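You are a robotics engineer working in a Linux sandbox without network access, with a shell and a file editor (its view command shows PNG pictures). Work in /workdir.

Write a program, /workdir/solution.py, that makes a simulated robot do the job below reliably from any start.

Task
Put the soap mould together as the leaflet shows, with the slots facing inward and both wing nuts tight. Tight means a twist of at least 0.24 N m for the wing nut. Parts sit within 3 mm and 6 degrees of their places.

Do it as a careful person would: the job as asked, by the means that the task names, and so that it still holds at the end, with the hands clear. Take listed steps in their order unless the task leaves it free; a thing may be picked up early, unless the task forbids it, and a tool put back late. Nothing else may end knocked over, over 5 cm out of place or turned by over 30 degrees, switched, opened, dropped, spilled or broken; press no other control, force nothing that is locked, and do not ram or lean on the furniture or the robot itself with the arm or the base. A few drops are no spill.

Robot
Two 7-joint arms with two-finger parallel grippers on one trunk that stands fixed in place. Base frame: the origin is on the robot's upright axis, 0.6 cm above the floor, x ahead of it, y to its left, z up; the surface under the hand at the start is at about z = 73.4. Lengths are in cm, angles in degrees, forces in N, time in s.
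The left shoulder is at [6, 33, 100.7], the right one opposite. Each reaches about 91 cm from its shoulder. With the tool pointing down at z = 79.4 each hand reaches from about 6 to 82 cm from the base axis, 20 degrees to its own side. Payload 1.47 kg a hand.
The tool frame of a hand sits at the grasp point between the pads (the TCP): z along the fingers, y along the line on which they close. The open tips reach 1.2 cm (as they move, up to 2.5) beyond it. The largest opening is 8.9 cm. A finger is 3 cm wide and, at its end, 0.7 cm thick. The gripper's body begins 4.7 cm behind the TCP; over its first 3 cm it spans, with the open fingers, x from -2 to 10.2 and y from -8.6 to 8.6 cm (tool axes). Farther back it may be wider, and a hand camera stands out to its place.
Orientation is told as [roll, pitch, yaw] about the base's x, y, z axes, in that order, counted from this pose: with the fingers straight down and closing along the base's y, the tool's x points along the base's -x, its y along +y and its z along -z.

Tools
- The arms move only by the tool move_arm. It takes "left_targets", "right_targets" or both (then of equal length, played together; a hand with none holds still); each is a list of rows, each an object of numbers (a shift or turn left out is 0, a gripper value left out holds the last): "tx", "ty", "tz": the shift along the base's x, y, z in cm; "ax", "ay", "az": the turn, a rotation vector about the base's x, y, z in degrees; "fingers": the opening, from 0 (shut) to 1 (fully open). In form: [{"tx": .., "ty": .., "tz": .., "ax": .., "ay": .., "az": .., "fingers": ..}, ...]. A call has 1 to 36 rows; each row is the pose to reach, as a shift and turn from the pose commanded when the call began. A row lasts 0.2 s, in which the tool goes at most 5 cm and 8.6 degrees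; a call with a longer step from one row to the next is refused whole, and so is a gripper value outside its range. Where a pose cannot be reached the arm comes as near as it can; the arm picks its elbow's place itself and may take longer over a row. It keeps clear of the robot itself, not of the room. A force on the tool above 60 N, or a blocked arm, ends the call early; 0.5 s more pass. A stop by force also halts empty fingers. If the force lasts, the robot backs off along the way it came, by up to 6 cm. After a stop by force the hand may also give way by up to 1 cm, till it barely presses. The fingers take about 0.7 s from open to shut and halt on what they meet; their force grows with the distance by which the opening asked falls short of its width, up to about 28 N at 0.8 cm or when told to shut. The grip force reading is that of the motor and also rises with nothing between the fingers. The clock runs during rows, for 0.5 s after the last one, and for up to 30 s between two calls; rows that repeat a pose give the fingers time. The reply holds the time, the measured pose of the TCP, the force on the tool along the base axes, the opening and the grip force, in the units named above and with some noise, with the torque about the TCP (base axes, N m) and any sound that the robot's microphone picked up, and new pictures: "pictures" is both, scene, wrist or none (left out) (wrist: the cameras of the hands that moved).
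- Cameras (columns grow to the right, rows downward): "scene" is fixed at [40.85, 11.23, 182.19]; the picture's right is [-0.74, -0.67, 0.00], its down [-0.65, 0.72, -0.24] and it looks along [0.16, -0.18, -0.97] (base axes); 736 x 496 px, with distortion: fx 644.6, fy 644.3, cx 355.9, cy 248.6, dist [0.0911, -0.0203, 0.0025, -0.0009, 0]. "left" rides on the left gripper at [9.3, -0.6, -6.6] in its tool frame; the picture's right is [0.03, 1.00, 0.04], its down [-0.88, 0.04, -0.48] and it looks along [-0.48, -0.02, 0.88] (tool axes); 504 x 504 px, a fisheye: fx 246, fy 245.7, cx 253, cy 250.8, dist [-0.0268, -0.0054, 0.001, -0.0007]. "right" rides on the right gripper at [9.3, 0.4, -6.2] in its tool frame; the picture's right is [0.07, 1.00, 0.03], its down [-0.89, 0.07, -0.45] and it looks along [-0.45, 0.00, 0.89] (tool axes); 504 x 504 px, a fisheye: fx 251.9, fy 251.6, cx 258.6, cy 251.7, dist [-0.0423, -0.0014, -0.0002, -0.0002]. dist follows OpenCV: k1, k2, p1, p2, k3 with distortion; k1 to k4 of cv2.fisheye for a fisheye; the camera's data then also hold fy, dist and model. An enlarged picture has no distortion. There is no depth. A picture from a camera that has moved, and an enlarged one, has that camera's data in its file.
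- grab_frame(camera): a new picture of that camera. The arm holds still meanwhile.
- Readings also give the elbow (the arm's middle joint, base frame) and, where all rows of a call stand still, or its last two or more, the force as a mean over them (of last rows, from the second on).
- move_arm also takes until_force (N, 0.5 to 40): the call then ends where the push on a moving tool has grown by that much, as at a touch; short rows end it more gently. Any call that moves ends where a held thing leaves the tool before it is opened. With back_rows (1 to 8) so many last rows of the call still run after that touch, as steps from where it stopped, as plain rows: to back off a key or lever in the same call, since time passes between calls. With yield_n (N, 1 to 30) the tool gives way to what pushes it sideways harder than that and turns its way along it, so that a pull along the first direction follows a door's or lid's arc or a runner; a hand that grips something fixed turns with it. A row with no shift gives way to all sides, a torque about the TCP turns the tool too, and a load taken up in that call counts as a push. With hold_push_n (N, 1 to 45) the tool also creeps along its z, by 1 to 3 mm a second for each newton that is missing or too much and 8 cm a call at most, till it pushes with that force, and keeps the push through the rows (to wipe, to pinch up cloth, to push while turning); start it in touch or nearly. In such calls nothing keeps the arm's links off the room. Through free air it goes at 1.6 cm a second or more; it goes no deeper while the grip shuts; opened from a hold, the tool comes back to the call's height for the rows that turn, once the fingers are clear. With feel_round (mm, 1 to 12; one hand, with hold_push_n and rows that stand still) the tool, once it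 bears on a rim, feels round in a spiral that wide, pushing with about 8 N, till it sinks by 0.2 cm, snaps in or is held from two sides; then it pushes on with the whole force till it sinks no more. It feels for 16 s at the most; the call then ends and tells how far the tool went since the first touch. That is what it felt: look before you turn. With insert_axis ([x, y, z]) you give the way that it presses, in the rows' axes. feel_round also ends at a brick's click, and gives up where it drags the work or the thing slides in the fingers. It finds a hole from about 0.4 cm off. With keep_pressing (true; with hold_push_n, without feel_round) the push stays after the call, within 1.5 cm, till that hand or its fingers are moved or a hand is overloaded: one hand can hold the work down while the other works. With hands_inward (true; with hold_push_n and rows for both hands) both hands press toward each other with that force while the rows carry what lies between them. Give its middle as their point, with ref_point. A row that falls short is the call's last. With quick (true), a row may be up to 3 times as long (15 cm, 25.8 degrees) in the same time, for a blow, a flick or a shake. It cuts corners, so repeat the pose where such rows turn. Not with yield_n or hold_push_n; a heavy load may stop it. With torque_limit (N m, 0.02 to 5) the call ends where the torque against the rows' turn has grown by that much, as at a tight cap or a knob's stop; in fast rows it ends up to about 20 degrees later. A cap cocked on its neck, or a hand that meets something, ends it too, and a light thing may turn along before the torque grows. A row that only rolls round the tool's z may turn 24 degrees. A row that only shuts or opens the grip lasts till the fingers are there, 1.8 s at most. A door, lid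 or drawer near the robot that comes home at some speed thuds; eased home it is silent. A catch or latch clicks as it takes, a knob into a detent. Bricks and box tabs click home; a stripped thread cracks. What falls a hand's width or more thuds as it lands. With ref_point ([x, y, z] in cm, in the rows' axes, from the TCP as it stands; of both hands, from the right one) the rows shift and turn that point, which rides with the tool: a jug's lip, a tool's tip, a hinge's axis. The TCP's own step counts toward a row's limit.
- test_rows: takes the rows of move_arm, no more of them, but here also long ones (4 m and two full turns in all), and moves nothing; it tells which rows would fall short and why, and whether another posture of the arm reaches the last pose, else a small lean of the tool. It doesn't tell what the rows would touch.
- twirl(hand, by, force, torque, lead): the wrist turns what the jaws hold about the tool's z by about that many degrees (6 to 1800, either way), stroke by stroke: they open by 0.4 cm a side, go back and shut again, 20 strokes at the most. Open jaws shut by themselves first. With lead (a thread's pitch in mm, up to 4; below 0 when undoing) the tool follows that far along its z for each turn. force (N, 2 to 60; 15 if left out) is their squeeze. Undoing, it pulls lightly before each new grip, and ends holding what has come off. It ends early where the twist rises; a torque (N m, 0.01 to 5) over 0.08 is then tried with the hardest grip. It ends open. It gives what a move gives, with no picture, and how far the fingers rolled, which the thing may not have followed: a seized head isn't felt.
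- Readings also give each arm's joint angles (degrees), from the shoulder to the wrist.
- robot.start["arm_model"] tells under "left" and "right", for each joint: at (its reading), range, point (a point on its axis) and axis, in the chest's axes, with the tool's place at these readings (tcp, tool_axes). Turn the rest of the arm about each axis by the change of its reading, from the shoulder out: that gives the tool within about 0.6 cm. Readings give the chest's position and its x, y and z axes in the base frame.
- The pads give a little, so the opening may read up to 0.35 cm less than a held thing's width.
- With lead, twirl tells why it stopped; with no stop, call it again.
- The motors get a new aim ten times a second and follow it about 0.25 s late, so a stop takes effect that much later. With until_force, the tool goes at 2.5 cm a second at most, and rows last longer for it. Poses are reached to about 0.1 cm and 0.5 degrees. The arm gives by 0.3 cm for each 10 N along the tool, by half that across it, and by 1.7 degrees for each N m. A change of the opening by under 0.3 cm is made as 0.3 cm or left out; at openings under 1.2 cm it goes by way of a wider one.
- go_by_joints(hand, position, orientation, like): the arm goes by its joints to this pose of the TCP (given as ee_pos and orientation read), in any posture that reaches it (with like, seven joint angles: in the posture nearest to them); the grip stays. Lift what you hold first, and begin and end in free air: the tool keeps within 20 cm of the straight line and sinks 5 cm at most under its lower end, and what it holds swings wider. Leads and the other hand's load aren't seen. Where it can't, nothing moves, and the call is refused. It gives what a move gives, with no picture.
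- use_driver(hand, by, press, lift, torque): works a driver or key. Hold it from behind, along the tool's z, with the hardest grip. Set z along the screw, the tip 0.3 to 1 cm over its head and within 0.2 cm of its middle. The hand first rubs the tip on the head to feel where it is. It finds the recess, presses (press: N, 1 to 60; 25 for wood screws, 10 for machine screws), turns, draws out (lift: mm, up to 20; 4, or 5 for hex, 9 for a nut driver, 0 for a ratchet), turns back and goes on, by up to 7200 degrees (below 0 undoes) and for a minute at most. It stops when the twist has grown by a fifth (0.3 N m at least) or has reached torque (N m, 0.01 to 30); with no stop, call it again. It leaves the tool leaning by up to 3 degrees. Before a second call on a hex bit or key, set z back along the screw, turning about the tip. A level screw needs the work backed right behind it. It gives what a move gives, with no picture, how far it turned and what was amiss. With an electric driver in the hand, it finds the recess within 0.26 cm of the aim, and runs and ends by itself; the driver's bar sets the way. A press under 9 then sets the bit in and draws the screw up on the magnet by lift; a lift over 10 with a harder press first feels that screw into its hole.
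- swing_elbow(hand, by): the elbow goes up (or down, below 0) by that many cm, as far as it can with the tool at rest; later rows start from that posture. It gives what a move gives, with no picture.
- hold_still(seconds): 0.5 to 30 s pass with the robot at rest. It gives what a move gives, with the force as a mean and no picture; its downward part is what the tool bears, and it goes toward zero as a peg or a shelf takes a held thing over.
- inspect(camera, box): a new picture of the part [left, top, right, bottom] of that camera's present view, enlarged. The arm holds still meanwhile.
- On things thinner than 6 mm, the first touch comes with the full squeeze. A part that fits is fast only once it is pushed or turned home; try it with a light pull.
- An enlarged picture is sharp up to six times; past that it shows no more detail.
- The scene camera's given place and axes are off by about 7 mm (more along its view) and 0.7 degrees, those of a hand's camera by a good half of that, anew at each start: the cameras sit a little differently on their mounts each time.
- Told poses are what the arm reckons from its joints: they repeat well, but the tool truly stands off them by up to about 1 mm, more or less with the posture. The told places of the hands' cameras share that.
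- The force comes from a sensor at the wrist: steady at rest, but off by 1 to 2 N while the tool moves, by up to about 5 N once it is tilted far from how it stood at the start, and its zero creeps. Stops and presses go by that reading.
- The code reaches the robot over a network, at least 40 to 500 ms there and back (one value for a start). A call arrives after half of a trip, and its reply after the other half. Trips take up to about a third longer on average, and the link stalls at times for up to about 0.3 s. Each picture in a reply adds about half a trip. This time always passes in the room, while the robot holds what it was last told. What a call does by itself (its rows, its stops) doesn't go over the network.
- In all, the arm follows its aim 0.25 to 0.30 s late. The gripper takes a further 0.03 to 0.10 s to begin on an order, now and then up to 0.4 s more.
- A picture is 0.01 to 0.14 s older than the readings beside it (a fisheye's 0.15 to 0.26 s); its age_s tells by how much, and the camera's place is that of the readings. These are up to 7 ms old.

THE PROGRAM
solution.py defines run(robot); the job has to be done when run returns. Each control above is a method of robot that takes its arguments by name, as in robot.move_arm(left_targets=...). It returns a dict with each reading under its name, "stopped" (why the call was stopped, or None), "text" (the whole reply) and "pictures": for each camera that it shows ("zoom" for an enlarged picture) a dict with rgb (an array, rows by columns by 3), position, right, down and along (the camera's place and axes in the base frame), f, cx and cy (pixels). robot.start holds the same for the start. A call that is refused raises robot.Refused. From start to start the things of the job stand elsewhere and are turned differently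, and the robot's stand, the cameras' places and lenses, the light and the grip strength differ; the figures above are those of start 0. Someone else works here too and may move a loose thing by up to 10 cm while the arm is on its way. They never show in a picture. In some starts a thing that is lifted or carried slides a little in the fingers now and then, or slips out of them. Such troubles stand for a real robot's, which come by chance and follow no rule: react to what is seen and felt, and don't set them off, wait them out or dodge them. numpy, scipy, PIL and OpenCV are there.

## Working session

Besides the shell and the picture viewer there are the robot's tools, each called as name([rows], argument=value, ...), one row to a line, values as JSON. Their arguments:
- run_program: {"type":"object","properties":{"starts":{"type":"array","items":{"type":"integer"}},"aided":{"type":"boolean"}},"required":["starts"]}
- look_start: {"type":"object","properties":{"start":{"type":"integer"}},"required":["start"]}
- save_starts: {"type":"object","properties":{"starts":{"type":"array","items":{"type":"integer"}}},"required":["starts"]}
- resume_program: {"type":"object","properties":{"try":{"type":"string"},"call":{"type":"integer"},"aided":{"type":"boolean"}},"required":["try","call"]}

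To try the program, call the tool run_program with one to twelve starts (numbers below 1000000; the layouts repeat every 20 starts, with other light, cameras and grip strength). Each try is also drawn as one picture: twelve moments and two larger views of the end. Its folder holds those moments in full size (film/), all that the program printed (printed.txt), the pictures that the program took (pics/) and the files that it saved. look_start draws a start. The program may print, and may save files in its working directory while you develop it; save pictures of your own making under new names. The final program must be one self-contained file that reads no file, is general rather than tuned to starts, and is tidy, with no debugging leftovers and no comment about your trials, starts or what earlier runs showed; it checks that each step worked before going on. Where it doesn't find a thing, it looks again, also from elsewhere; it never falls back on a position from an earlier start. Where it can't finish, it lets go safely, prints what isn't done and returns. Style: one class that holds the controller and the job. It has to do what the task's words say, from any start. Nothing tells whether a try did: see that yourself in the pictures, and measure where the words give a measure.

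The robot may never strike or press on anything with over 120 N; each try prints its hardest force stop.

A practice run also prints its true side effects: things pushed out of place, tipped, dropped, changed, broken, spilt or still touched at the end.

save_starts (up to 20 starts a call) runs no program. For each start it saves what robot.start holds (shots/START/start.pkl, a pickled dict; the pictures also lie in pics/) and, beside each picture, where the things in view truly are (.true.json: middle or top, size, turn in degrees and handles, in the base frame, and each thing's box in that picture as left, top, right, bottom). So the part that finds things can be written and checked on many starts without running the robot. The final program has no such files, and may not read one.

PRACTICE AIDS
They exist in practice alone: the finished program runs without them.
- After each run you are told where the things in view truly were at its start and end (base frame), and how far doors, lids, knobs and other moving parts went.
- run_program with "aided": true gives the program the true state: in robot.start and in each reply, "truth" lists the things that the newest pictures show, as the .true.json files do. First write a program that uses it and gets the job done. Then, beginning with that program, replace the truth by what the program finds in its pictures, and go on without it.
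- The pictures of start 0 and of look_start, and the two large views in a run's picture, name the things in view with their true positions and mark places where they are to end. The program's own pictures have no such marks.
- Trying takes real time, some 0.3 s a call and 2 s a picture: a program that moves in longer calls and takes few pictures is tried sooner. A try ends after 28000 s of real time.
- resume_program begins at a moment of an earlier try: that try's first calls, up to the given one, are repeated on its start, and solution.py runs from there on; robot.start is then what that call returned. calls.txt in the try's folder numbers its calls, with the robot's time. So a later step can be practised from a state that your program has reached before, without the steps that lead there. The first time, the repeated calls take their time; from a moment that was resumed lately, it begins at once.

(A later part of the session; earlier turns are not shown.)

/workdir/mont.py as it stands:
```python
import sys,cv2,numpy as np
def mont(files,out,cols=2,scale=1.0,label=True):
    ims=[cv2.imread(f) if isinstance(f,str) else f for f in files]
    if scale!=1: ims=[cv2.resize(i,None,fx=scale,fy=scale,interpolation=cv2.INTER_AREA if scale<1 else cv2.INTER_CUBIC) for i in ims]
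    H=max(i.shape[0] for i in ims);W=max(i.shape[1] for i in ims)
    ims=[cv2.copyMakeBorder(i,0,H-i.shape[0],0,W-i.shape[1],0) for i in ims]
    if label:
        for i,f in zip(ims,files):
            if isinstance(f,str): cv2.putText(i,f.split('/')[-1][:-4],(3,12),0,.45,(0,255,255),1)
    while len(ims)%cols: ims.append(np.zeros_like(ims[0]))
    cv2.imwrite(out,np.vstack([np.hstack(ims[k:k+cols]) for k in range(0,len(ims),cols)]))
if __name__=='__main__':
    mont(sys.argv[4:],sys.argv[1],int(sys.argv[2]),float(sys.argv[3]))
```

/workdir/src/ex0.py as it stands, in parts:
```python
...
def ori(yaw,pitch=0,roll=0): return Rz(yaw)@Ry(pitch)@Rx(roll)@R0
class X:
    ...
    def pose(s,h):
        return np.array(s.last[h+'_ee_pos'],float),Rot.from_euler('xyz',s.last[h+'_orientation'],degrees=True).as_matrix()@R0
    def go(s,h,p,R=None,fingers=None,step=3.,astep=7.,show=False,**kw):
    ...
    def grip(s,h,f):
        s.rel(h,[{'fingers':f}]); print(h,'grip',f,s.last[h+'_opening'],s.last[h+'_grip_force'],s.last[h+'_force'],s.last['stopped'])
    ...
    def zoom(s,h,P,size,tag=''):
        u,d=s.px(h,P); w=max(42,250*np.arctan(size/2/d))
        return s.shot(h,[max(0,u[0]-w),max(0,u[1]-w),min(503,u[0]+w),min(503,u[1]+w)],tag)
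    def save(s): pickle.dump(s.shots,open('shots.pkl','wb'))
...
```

View /workdir/v/a.png

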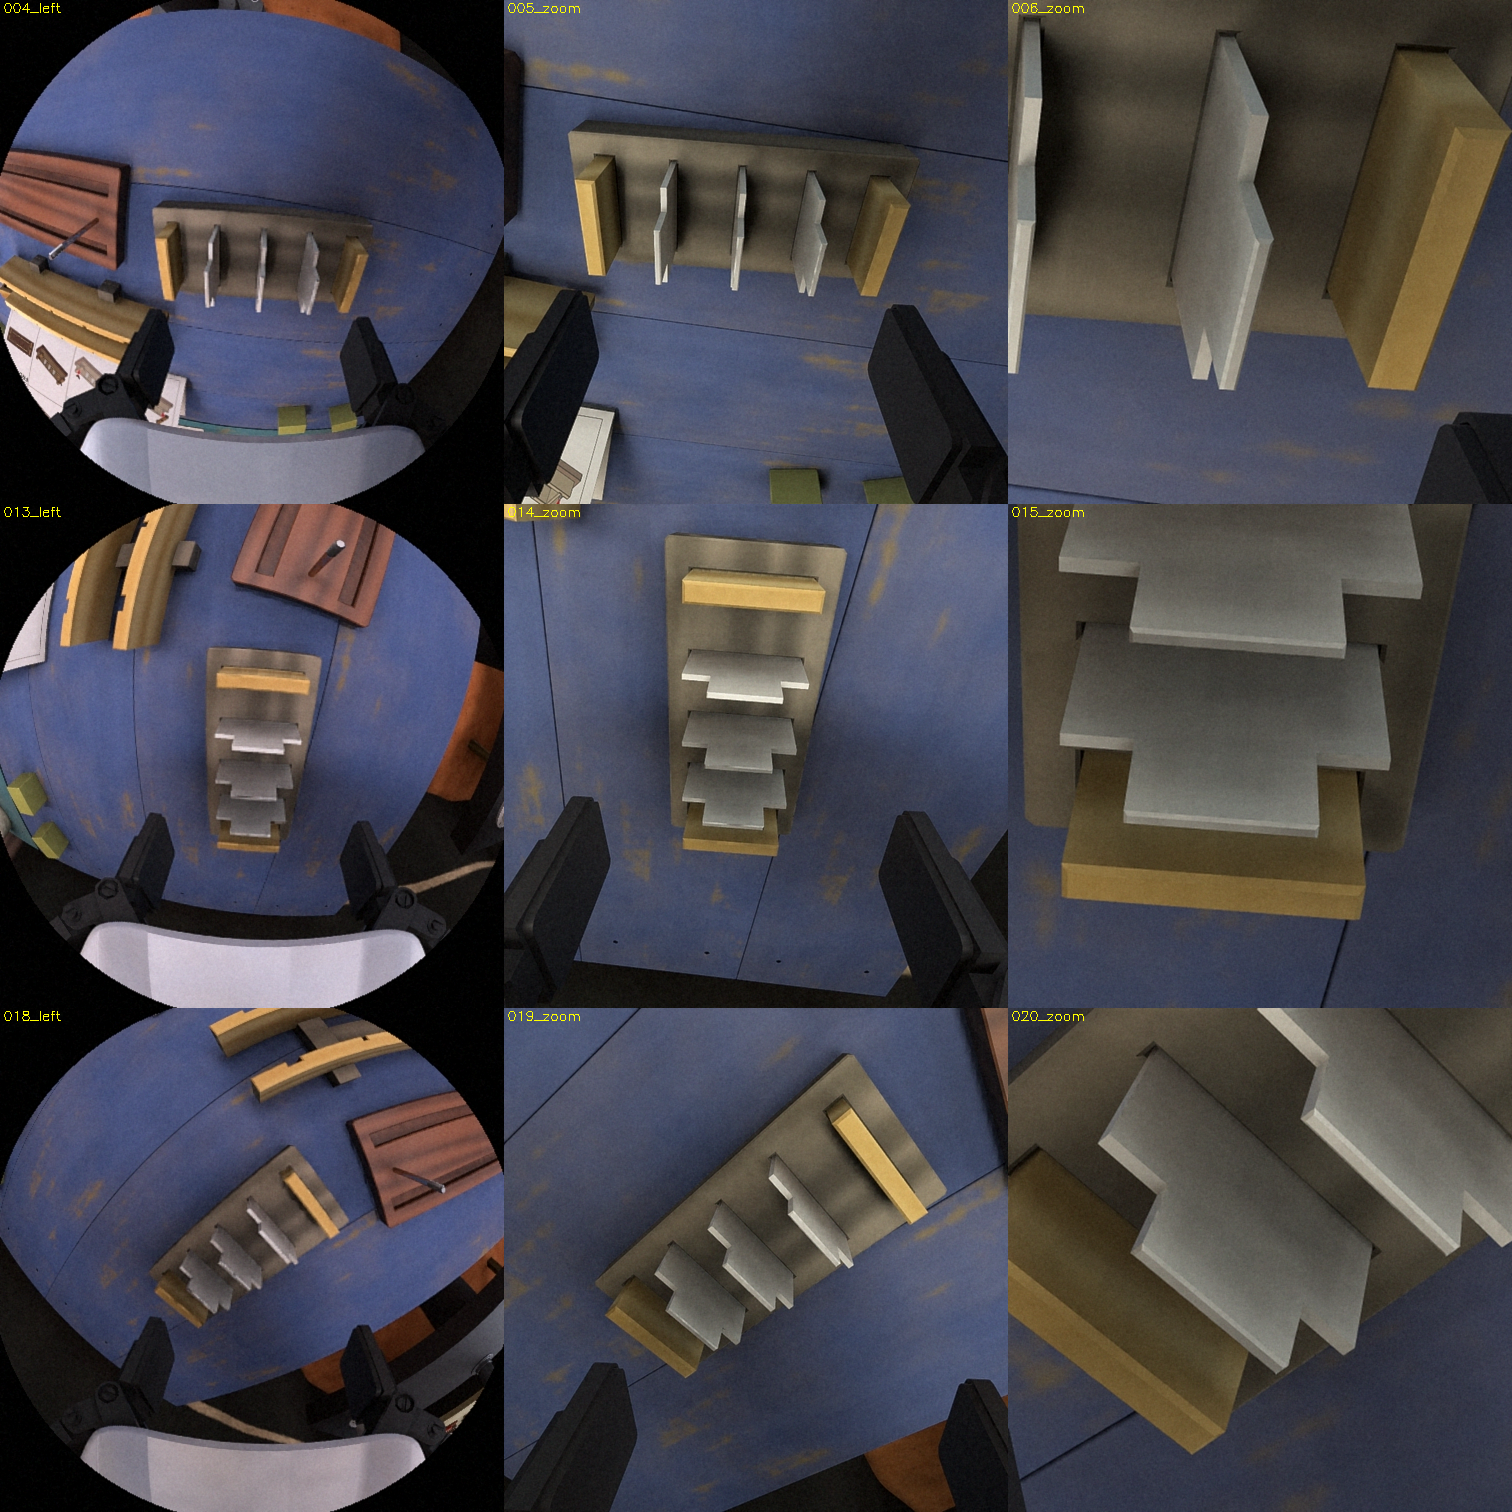

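View /workdir/v/b.png

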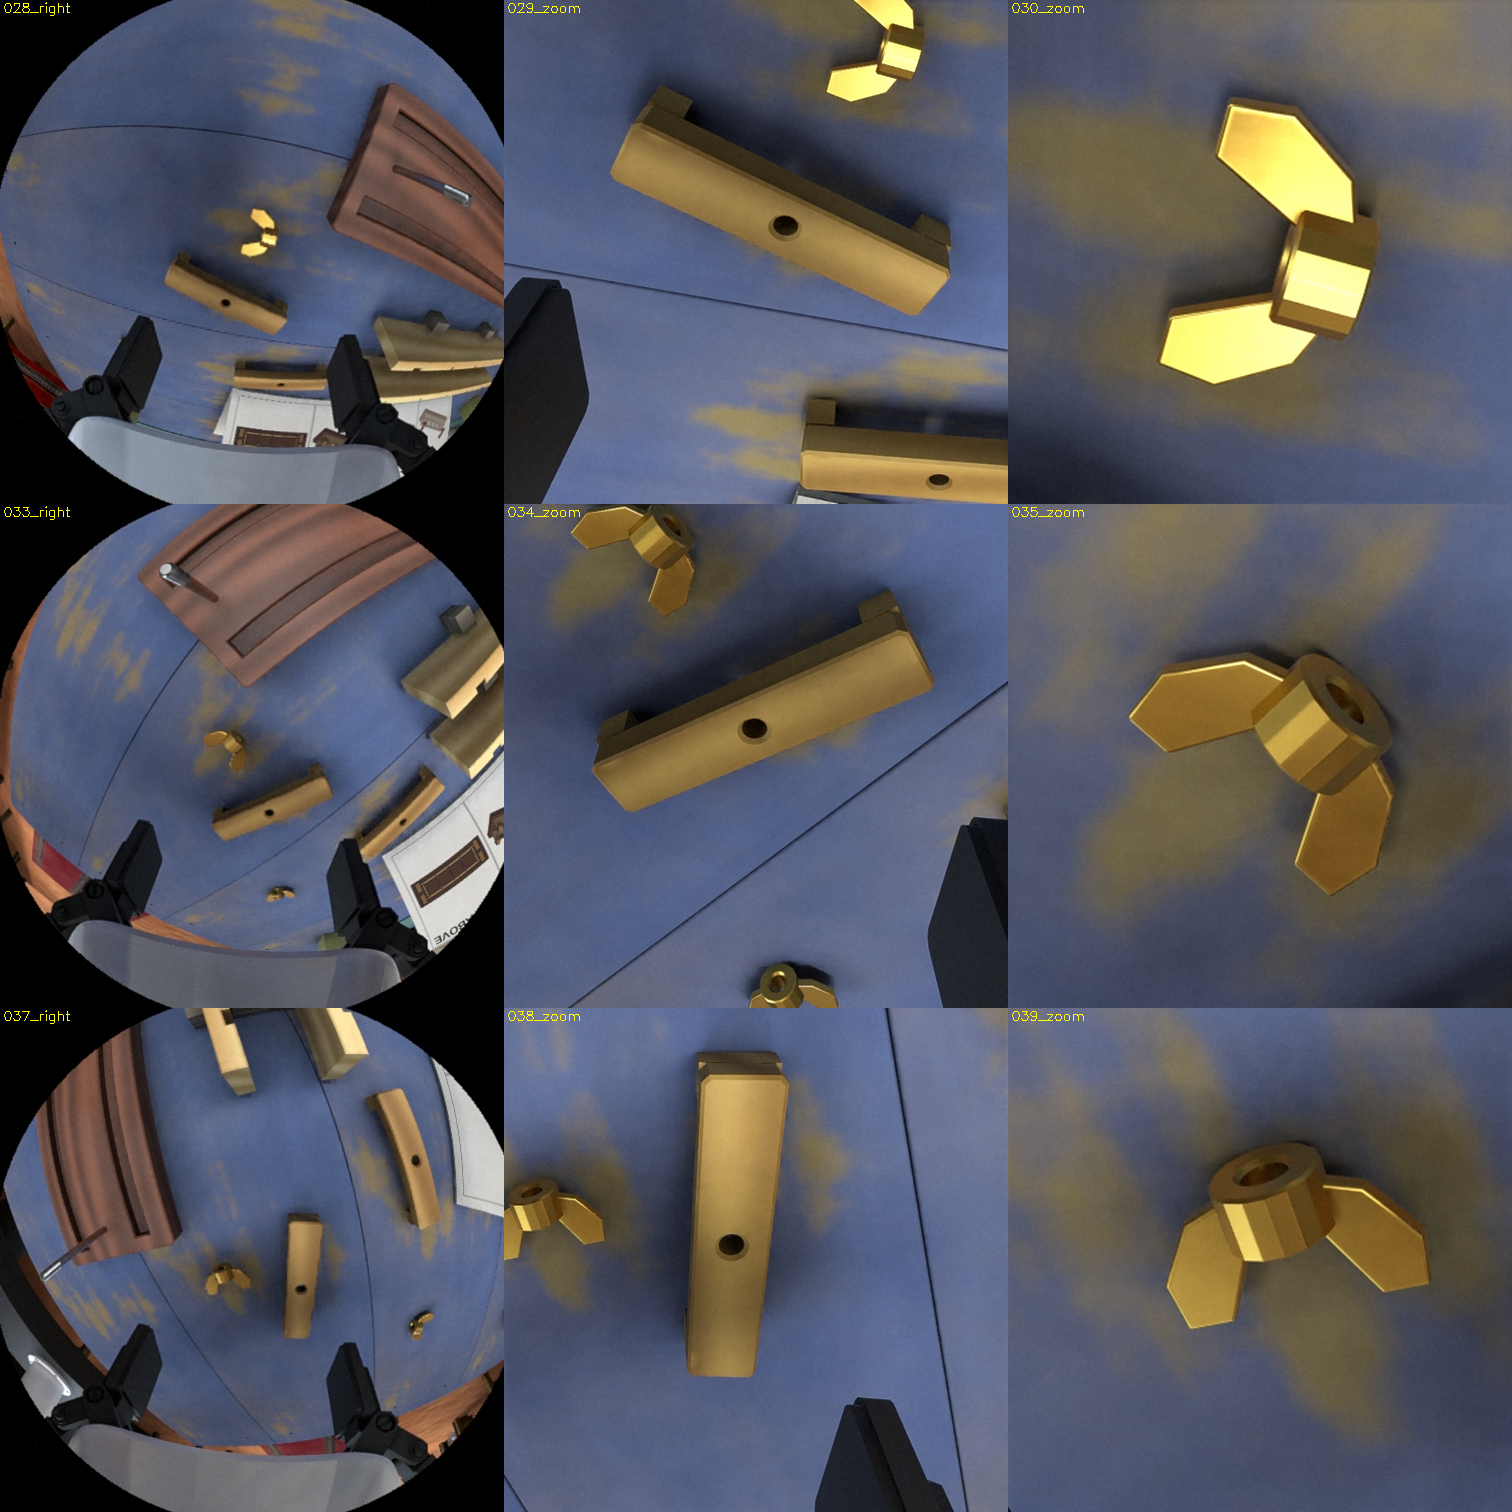

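View /workdir/v/c.png

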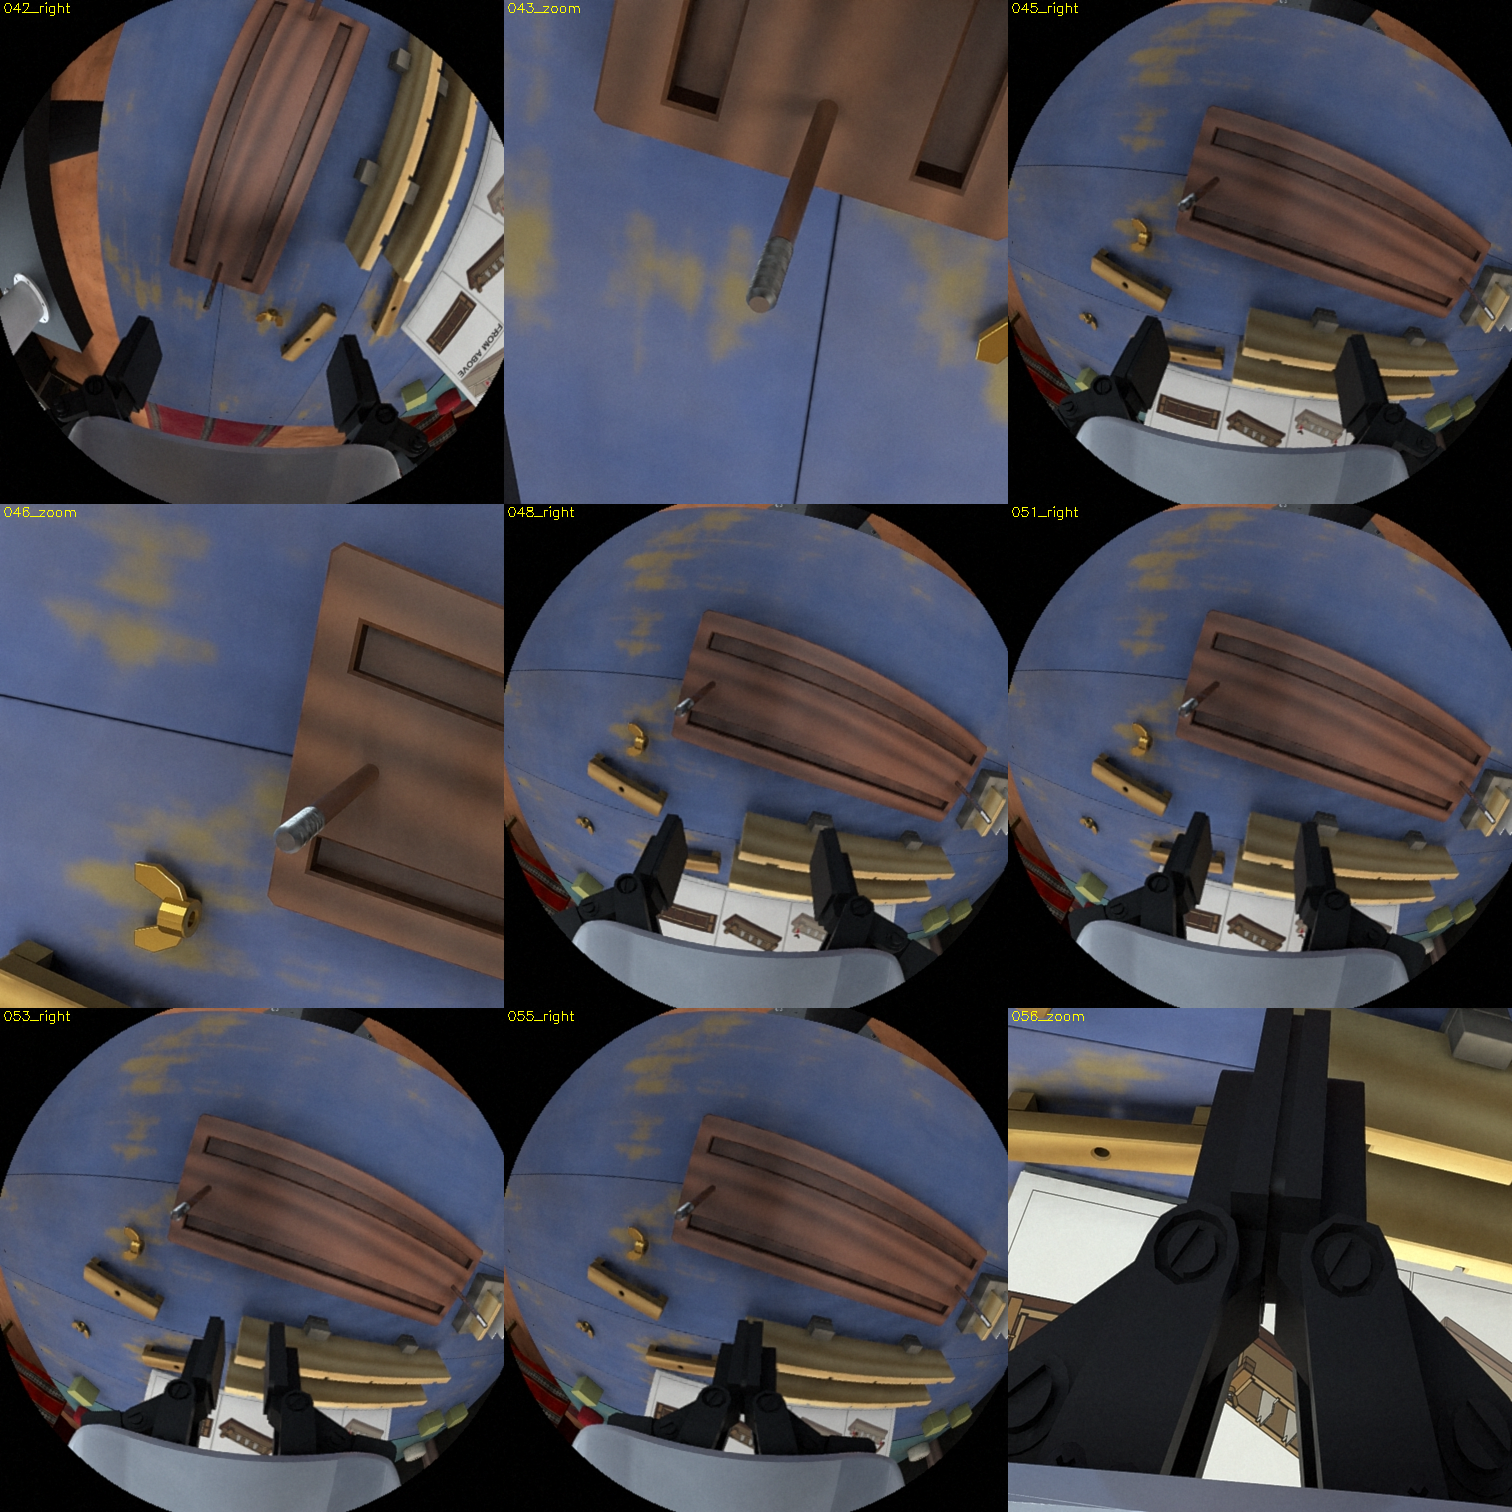

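```bash
cd /workdir; cat src/ex0.py - > solution.py <<'E'
def run(robot):
    x=X(robot)
    x.go('left',[40,40,100],ori(90))
    B=np.array([53.0,-5.7,73.4]); a=np.radians(-105); u=np.array([np.cos(a),np.sin(a),0]); v=np.array([-u[1],u[0],0]); Z=np.array([0,0,1.])
    def camgo(h,C,R):
        x.go(h,np.array(C)-R@np.array([9.3,0,-6.4]),R)
    def lookat(h,P,d,yaw,pitch,roll=0):
        R=ori(yaw,pitch,roll); al=R@np.array([-.3,0,.954])
        camgo(h,np.array(P)-d*al,R)
    # whole base
    for yaw,pitch,roll,d in ((-15,15,0,30),(-60,0,0,30),(-105,-10,0,30),(-150,15,20,30),(-195,0,0,30),(-250,15,-15,30),(-105,35,0,30),(-15,-15,0,32)):
        lookat('right',B+2*Z,d,yaw,pitch,roll)
        x.zoom('right',B+2*Z,42,'base'); x.zoom('right',B+2*Z+14*u,14,'baseend')
    # base end close
    for yaw,pitch in ((-15,0),(-105,0),(-195,0)):
        lookat('right',B+2*Z+13*u,25,yaw,pitch)
        x.zoom('right',B+2*Z+14*u+3.3*v,6,'groove'); x.zoom('right',B+9*Z+14.2*u,5,'stud')
    S=np.array([66.4,-1.3,80.1]); a=np.radians(-102); u=np.array([np.cos(a),np.sin(a),0])
    x.go('right',[60,-12,95],ori(-180))
    for yaw,pitch in ((-190,0),(-140,0),(-100,10),(-12,10)):
        lookat('right',S+10*u,22,yaw,pitch)
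        x.zoom('right',S+12.5*u,7,'bend'); x.zoom('right',S+6*u,7,'bslot'); x.zoom('right',S-2*Z,40,'board')
    # fingers
    x.go('right',[45,-40,90],ori(0))
    for f in (1,0.5,0.15):
        x.grip('right',f); p,R=x.pose('right'); x.zoom('right',p+R@[1,0,1],14 if f==1 else 10,'fingers')
    x.grip('right',1)
    for yaw,pitch,roll in ((-20,-25,0),(-110,-25,0),(-200,10,0)):
        lookat('right',[60.8,-30,75],20,yaw,pitch,roll)
        x.zoom('right',[60.8,-30,75],12,'yoke'); x.zoom('right',[55.5,-27.7,74],5,'nut')
    x.go('right',[40,-40,100],ori(-90))
    for yaw,pitch,roll,d in ((15,15,0,30),(75,0,0,30),(135,15,20,30),(195,0,0,30),(255,15,-15,30),(75,35,0,30)):
        lookat('left',B+2*Z,d,yaw,pitch,roll)
        x.zoom('left',B+2*Z,42,'base')
    x.save()
E
```

```text
(no output)
```

run_program(starts=[0])

```text
start 0: the program ran to its end; ended at 93 s after 81 calls; force stops 0; side effects: none; picture: runs/004_start0/film.png
truly, at the start (base frame, cm): mould base middle [53.0, -5.7, 78.3], turned -105.0 degrees; slotted board middle [66.4, -1.3, 77.2], turned -102.0 degrees; end board middle [60.7, 32.2, 76.5], turned 88.0 degrees; wooden yoke middle [60.8, -30.0, 74.6], turned 154.0 degrees; slotted board middle [71.9, -2.5, 77.2], turned -102.0 degrees; end board middle [60.0, 16.3, 76.5], turned 88.0 degrees; wooden yoke middle [71.9, -24.3, 74.6], turned -180.0 degrees; white divider middle [60.5, 28.2, 77.4], turned 88.0 degrees; white divider middle [60.3, 24.2, 77.4], turned 88.0 degrees; white divider middle [60.2, 20.3, 77.4], turned 88.0 degrees; wing nut middle [70.5, -41.4, 74.2], turned 58.0 degrees; wing nut middle [55.5, -27.7, 74.2], turned -12.0 degrees; divider rack middle [60.3, 24.2, 74.6], turned -92.0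 degrees; board rack middle [69.1, -1.9, 74.6], turned -102.0 degrees
truly, at the end (base frame, cm): mould base middle [53.0, -5.7, 78.3], turned -105.0 degrees; slotted board middle [66.4, -1.3, 77.2], turned -102.0 degrees; end board middle [60.7, 32.2, 76.5], turned 88.0 degrees; wooden yoke middle [60.8, -30.0, 74.6], turned 154.0 degrees; slotted board middle [71.9, -2.5, 77.2], turned -102.0 degrees; end board middle [60.0, 16.3, 76.5], turned 88.0 degrees; wooden yoke middle [71.9, -24.3, 74.6], turned -180.0 degrees; white divider middle [60.5, 28.2, 77.4], turned 88.0 degrees; white divider middle [60.3, 24.2, 77.4], turned 88.0 degrees; white divider middle [60.2, 20.3, 77.4], turned 88.0 degrees; wing nut middle [70.5, -41.4, 74.2], turned 58.0 degrees; wing nut middle [55.5, -27.7, 74.2], turned -12.0 degrees; board rack middle [69.1, -1.9, 74.6], turned -102.0 degrees; divider rack middle [60.3, 24.2, 74.6], turned -92.0 degrees; leaflet middle [90.5, -10.3, 87.2], turned -102.0 degrees
 -120.4, 89.6, -31.1, 73.5, 40.2]
right go [ 61.66 -10.61  94.69] err [0.03 0.05 0.04] [-0.23 -0.16  0.1 ] F [-0.1, 0.0, 0.3] op 8.87 None [162.5, -38.3, -124.2, 83.5, -32.3, 75.2, 50.7]
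right go [ 62.25 -12.82  94.69] err [-0.02 -0.02  0.05] [ 0.08  0.06 -0.1 ] F [0.0, 0.1, 0.1] op 8.87 None [155.9, -42.1, -116.5, 83.8, -37.7, 77.4, 1.6]
right go [ 63.42 -16.19  94.  ] err [-0.04  0.08  0.07] [ 0.12  0.08 -0.08] F [-0.2, 0.2, 0.1] op 8.87 None [140.7, -49.1, -104.5, 90.3, -41.5, 71.1, -40.4]
right go [ 69.4  -12.16  94.  ] err [-0.88 -0.57 -0.15] [  0.16  -0.15 -10.23] F [0.3, -0.1, 0.1] op 8.87 None [175.6, -71.4, -94.6, 35.7, -66.8, 107.8, -123.4]
right go [ 45 -40  90] err [-0.02  0.    0.09] [ 0.2 -0.3  0.2] F [-0.3, 0.2, 0.2] op 8.87 None [87.3, -82.5, -69.7, 131.7, -70.7, 99.5, -138.2]
right grip 1 8.87 0.2 [-0.2, 0.0, 0.2] None
right grip 0.5 4.45 0.0 [0.0, 0.1, 0.2] None
right grip 0.15 1.31 0.1 [-0.1, 0.0, 0.3] None
right grip 1 8.87 0.1 [0.0, 0.0, 0.3] None
right go [ 58.57 -29.19  87.89] err [-0.02 -0.14  0.05] [-0.15 -0.16  0.16] F [0.1, 0.0, 0.2] op 8.87 None [110.4, -76.2, -81.2, 127.2, -98.6, 83.8, -100.1]
right go [ 61.61 -27.77  87.89] err [ 0.03  0.06 -0.07] [ 0.03 -0.2   0.08] F [-0.1, 0.2, 0.2] op 8.87 None [146.9, -69.4, -93.5, 82.2, -79.0, 112.4, -23.5]
right go [ 55.68 -28.14  86.91] err [-0.01  0.09  0.06] [ 0.53  0.02 -0.11] F [0.0, 0.3, 0.1] op 8.87 None [112.5, -73.0, -82.3, 121.3, -81.0, 84.6, 75.4]
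right go [ 40 -40 100] err [-0.04 -0.08  0.01] [ 0.3 -0.1  0.2] F [0.1, 0.2, 0.0] op 8.87 None [89.6, -86.4, -51.2, 128.5, -60.5, 116.4, -43.7]
left go [58.83 -4.14 96.79] err [-0.01  0.04  0.03] [ 0.17 -0.26  0.37] F [-0.4, -0.3, 0.3] op 8.87 None [31.5, 59.6, -3.3, 24.9, 13.6, 105.8, -132.5]
left go [53.08 -5.41 97.62] err [ 0.01 -0.02 -0.05] [-0.17 -0.26 -0.1 ] F [0.1, 0.2, -0.3] op 8.87 None [54.6, 28.4, -20.8, 79.1, 10.1, 74.0, -71.8]
left go [54.35  3.7  95.49] err [-0.01  0.01  0.03] [-0.34  0.48  0.05] F [-0.4, -0.2, 0.5] op 8.87 None [46.4, 16.5, -26.9, 103.3, 37.0, 62.4, -44.4]
left go [52.71 -5.78 97.62] err [-0.03 -0.09 -0.01] [0.19 0.05 0.  ] F [-1.2, -0.1, 0.0] op 8.87 None [65.5, 31.8, -36.0, 78.0, 18.4, 76.4, 44.1]
left go [ 57.04 -12.83  96.05] err [-2.2   3.53  0.78] [-10.79   0.1  -30.57] F [-0.1, -0.4, 0.1] op 8.87 None [50.6, 61.0, -33.2, 25.1, 21.8, 106.2, 81.4]
left go [56.36  6.85 93.43] err [ 0.02  0.07 -0.05] [-0.09 -0.32  0.13] F [0.3, -0.1, 1.1] op 8.87 None [28.2, 20.7, -15.3, 101.3, 44.6, 67.1, -112.4]
```

```bash
cd /workdir; cat > shm.py <<'E'
import sys,pickle,cv2
from mont import mont
# shm.py run out cols scale tag/idx...
S=pickle.load(open(sys.argv[1]+'/shots.pkl','rb')); ims=[]
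for i,s in enumerate(S):
    if s['tag'] in sys.argv[5:] or str(i) in sys.argv[5:]:
        im=s['rgb'][...,::-1].copy(); cv2.putText(im,f"{i} {s['tag']}",(3,14),0,.5,(0,255,255),1); ims.append(im)
mont(ims,sys.argv[2],int(sys.argv[3]),float(sys.argv[4]))
E
grep -v None runs/004_start0/printed.txt; python3 shm.py runs/004_start0 v/a.png 3 1 groove 17 19 22 23 25 26 28 29 31
```

```text
(no output)
```

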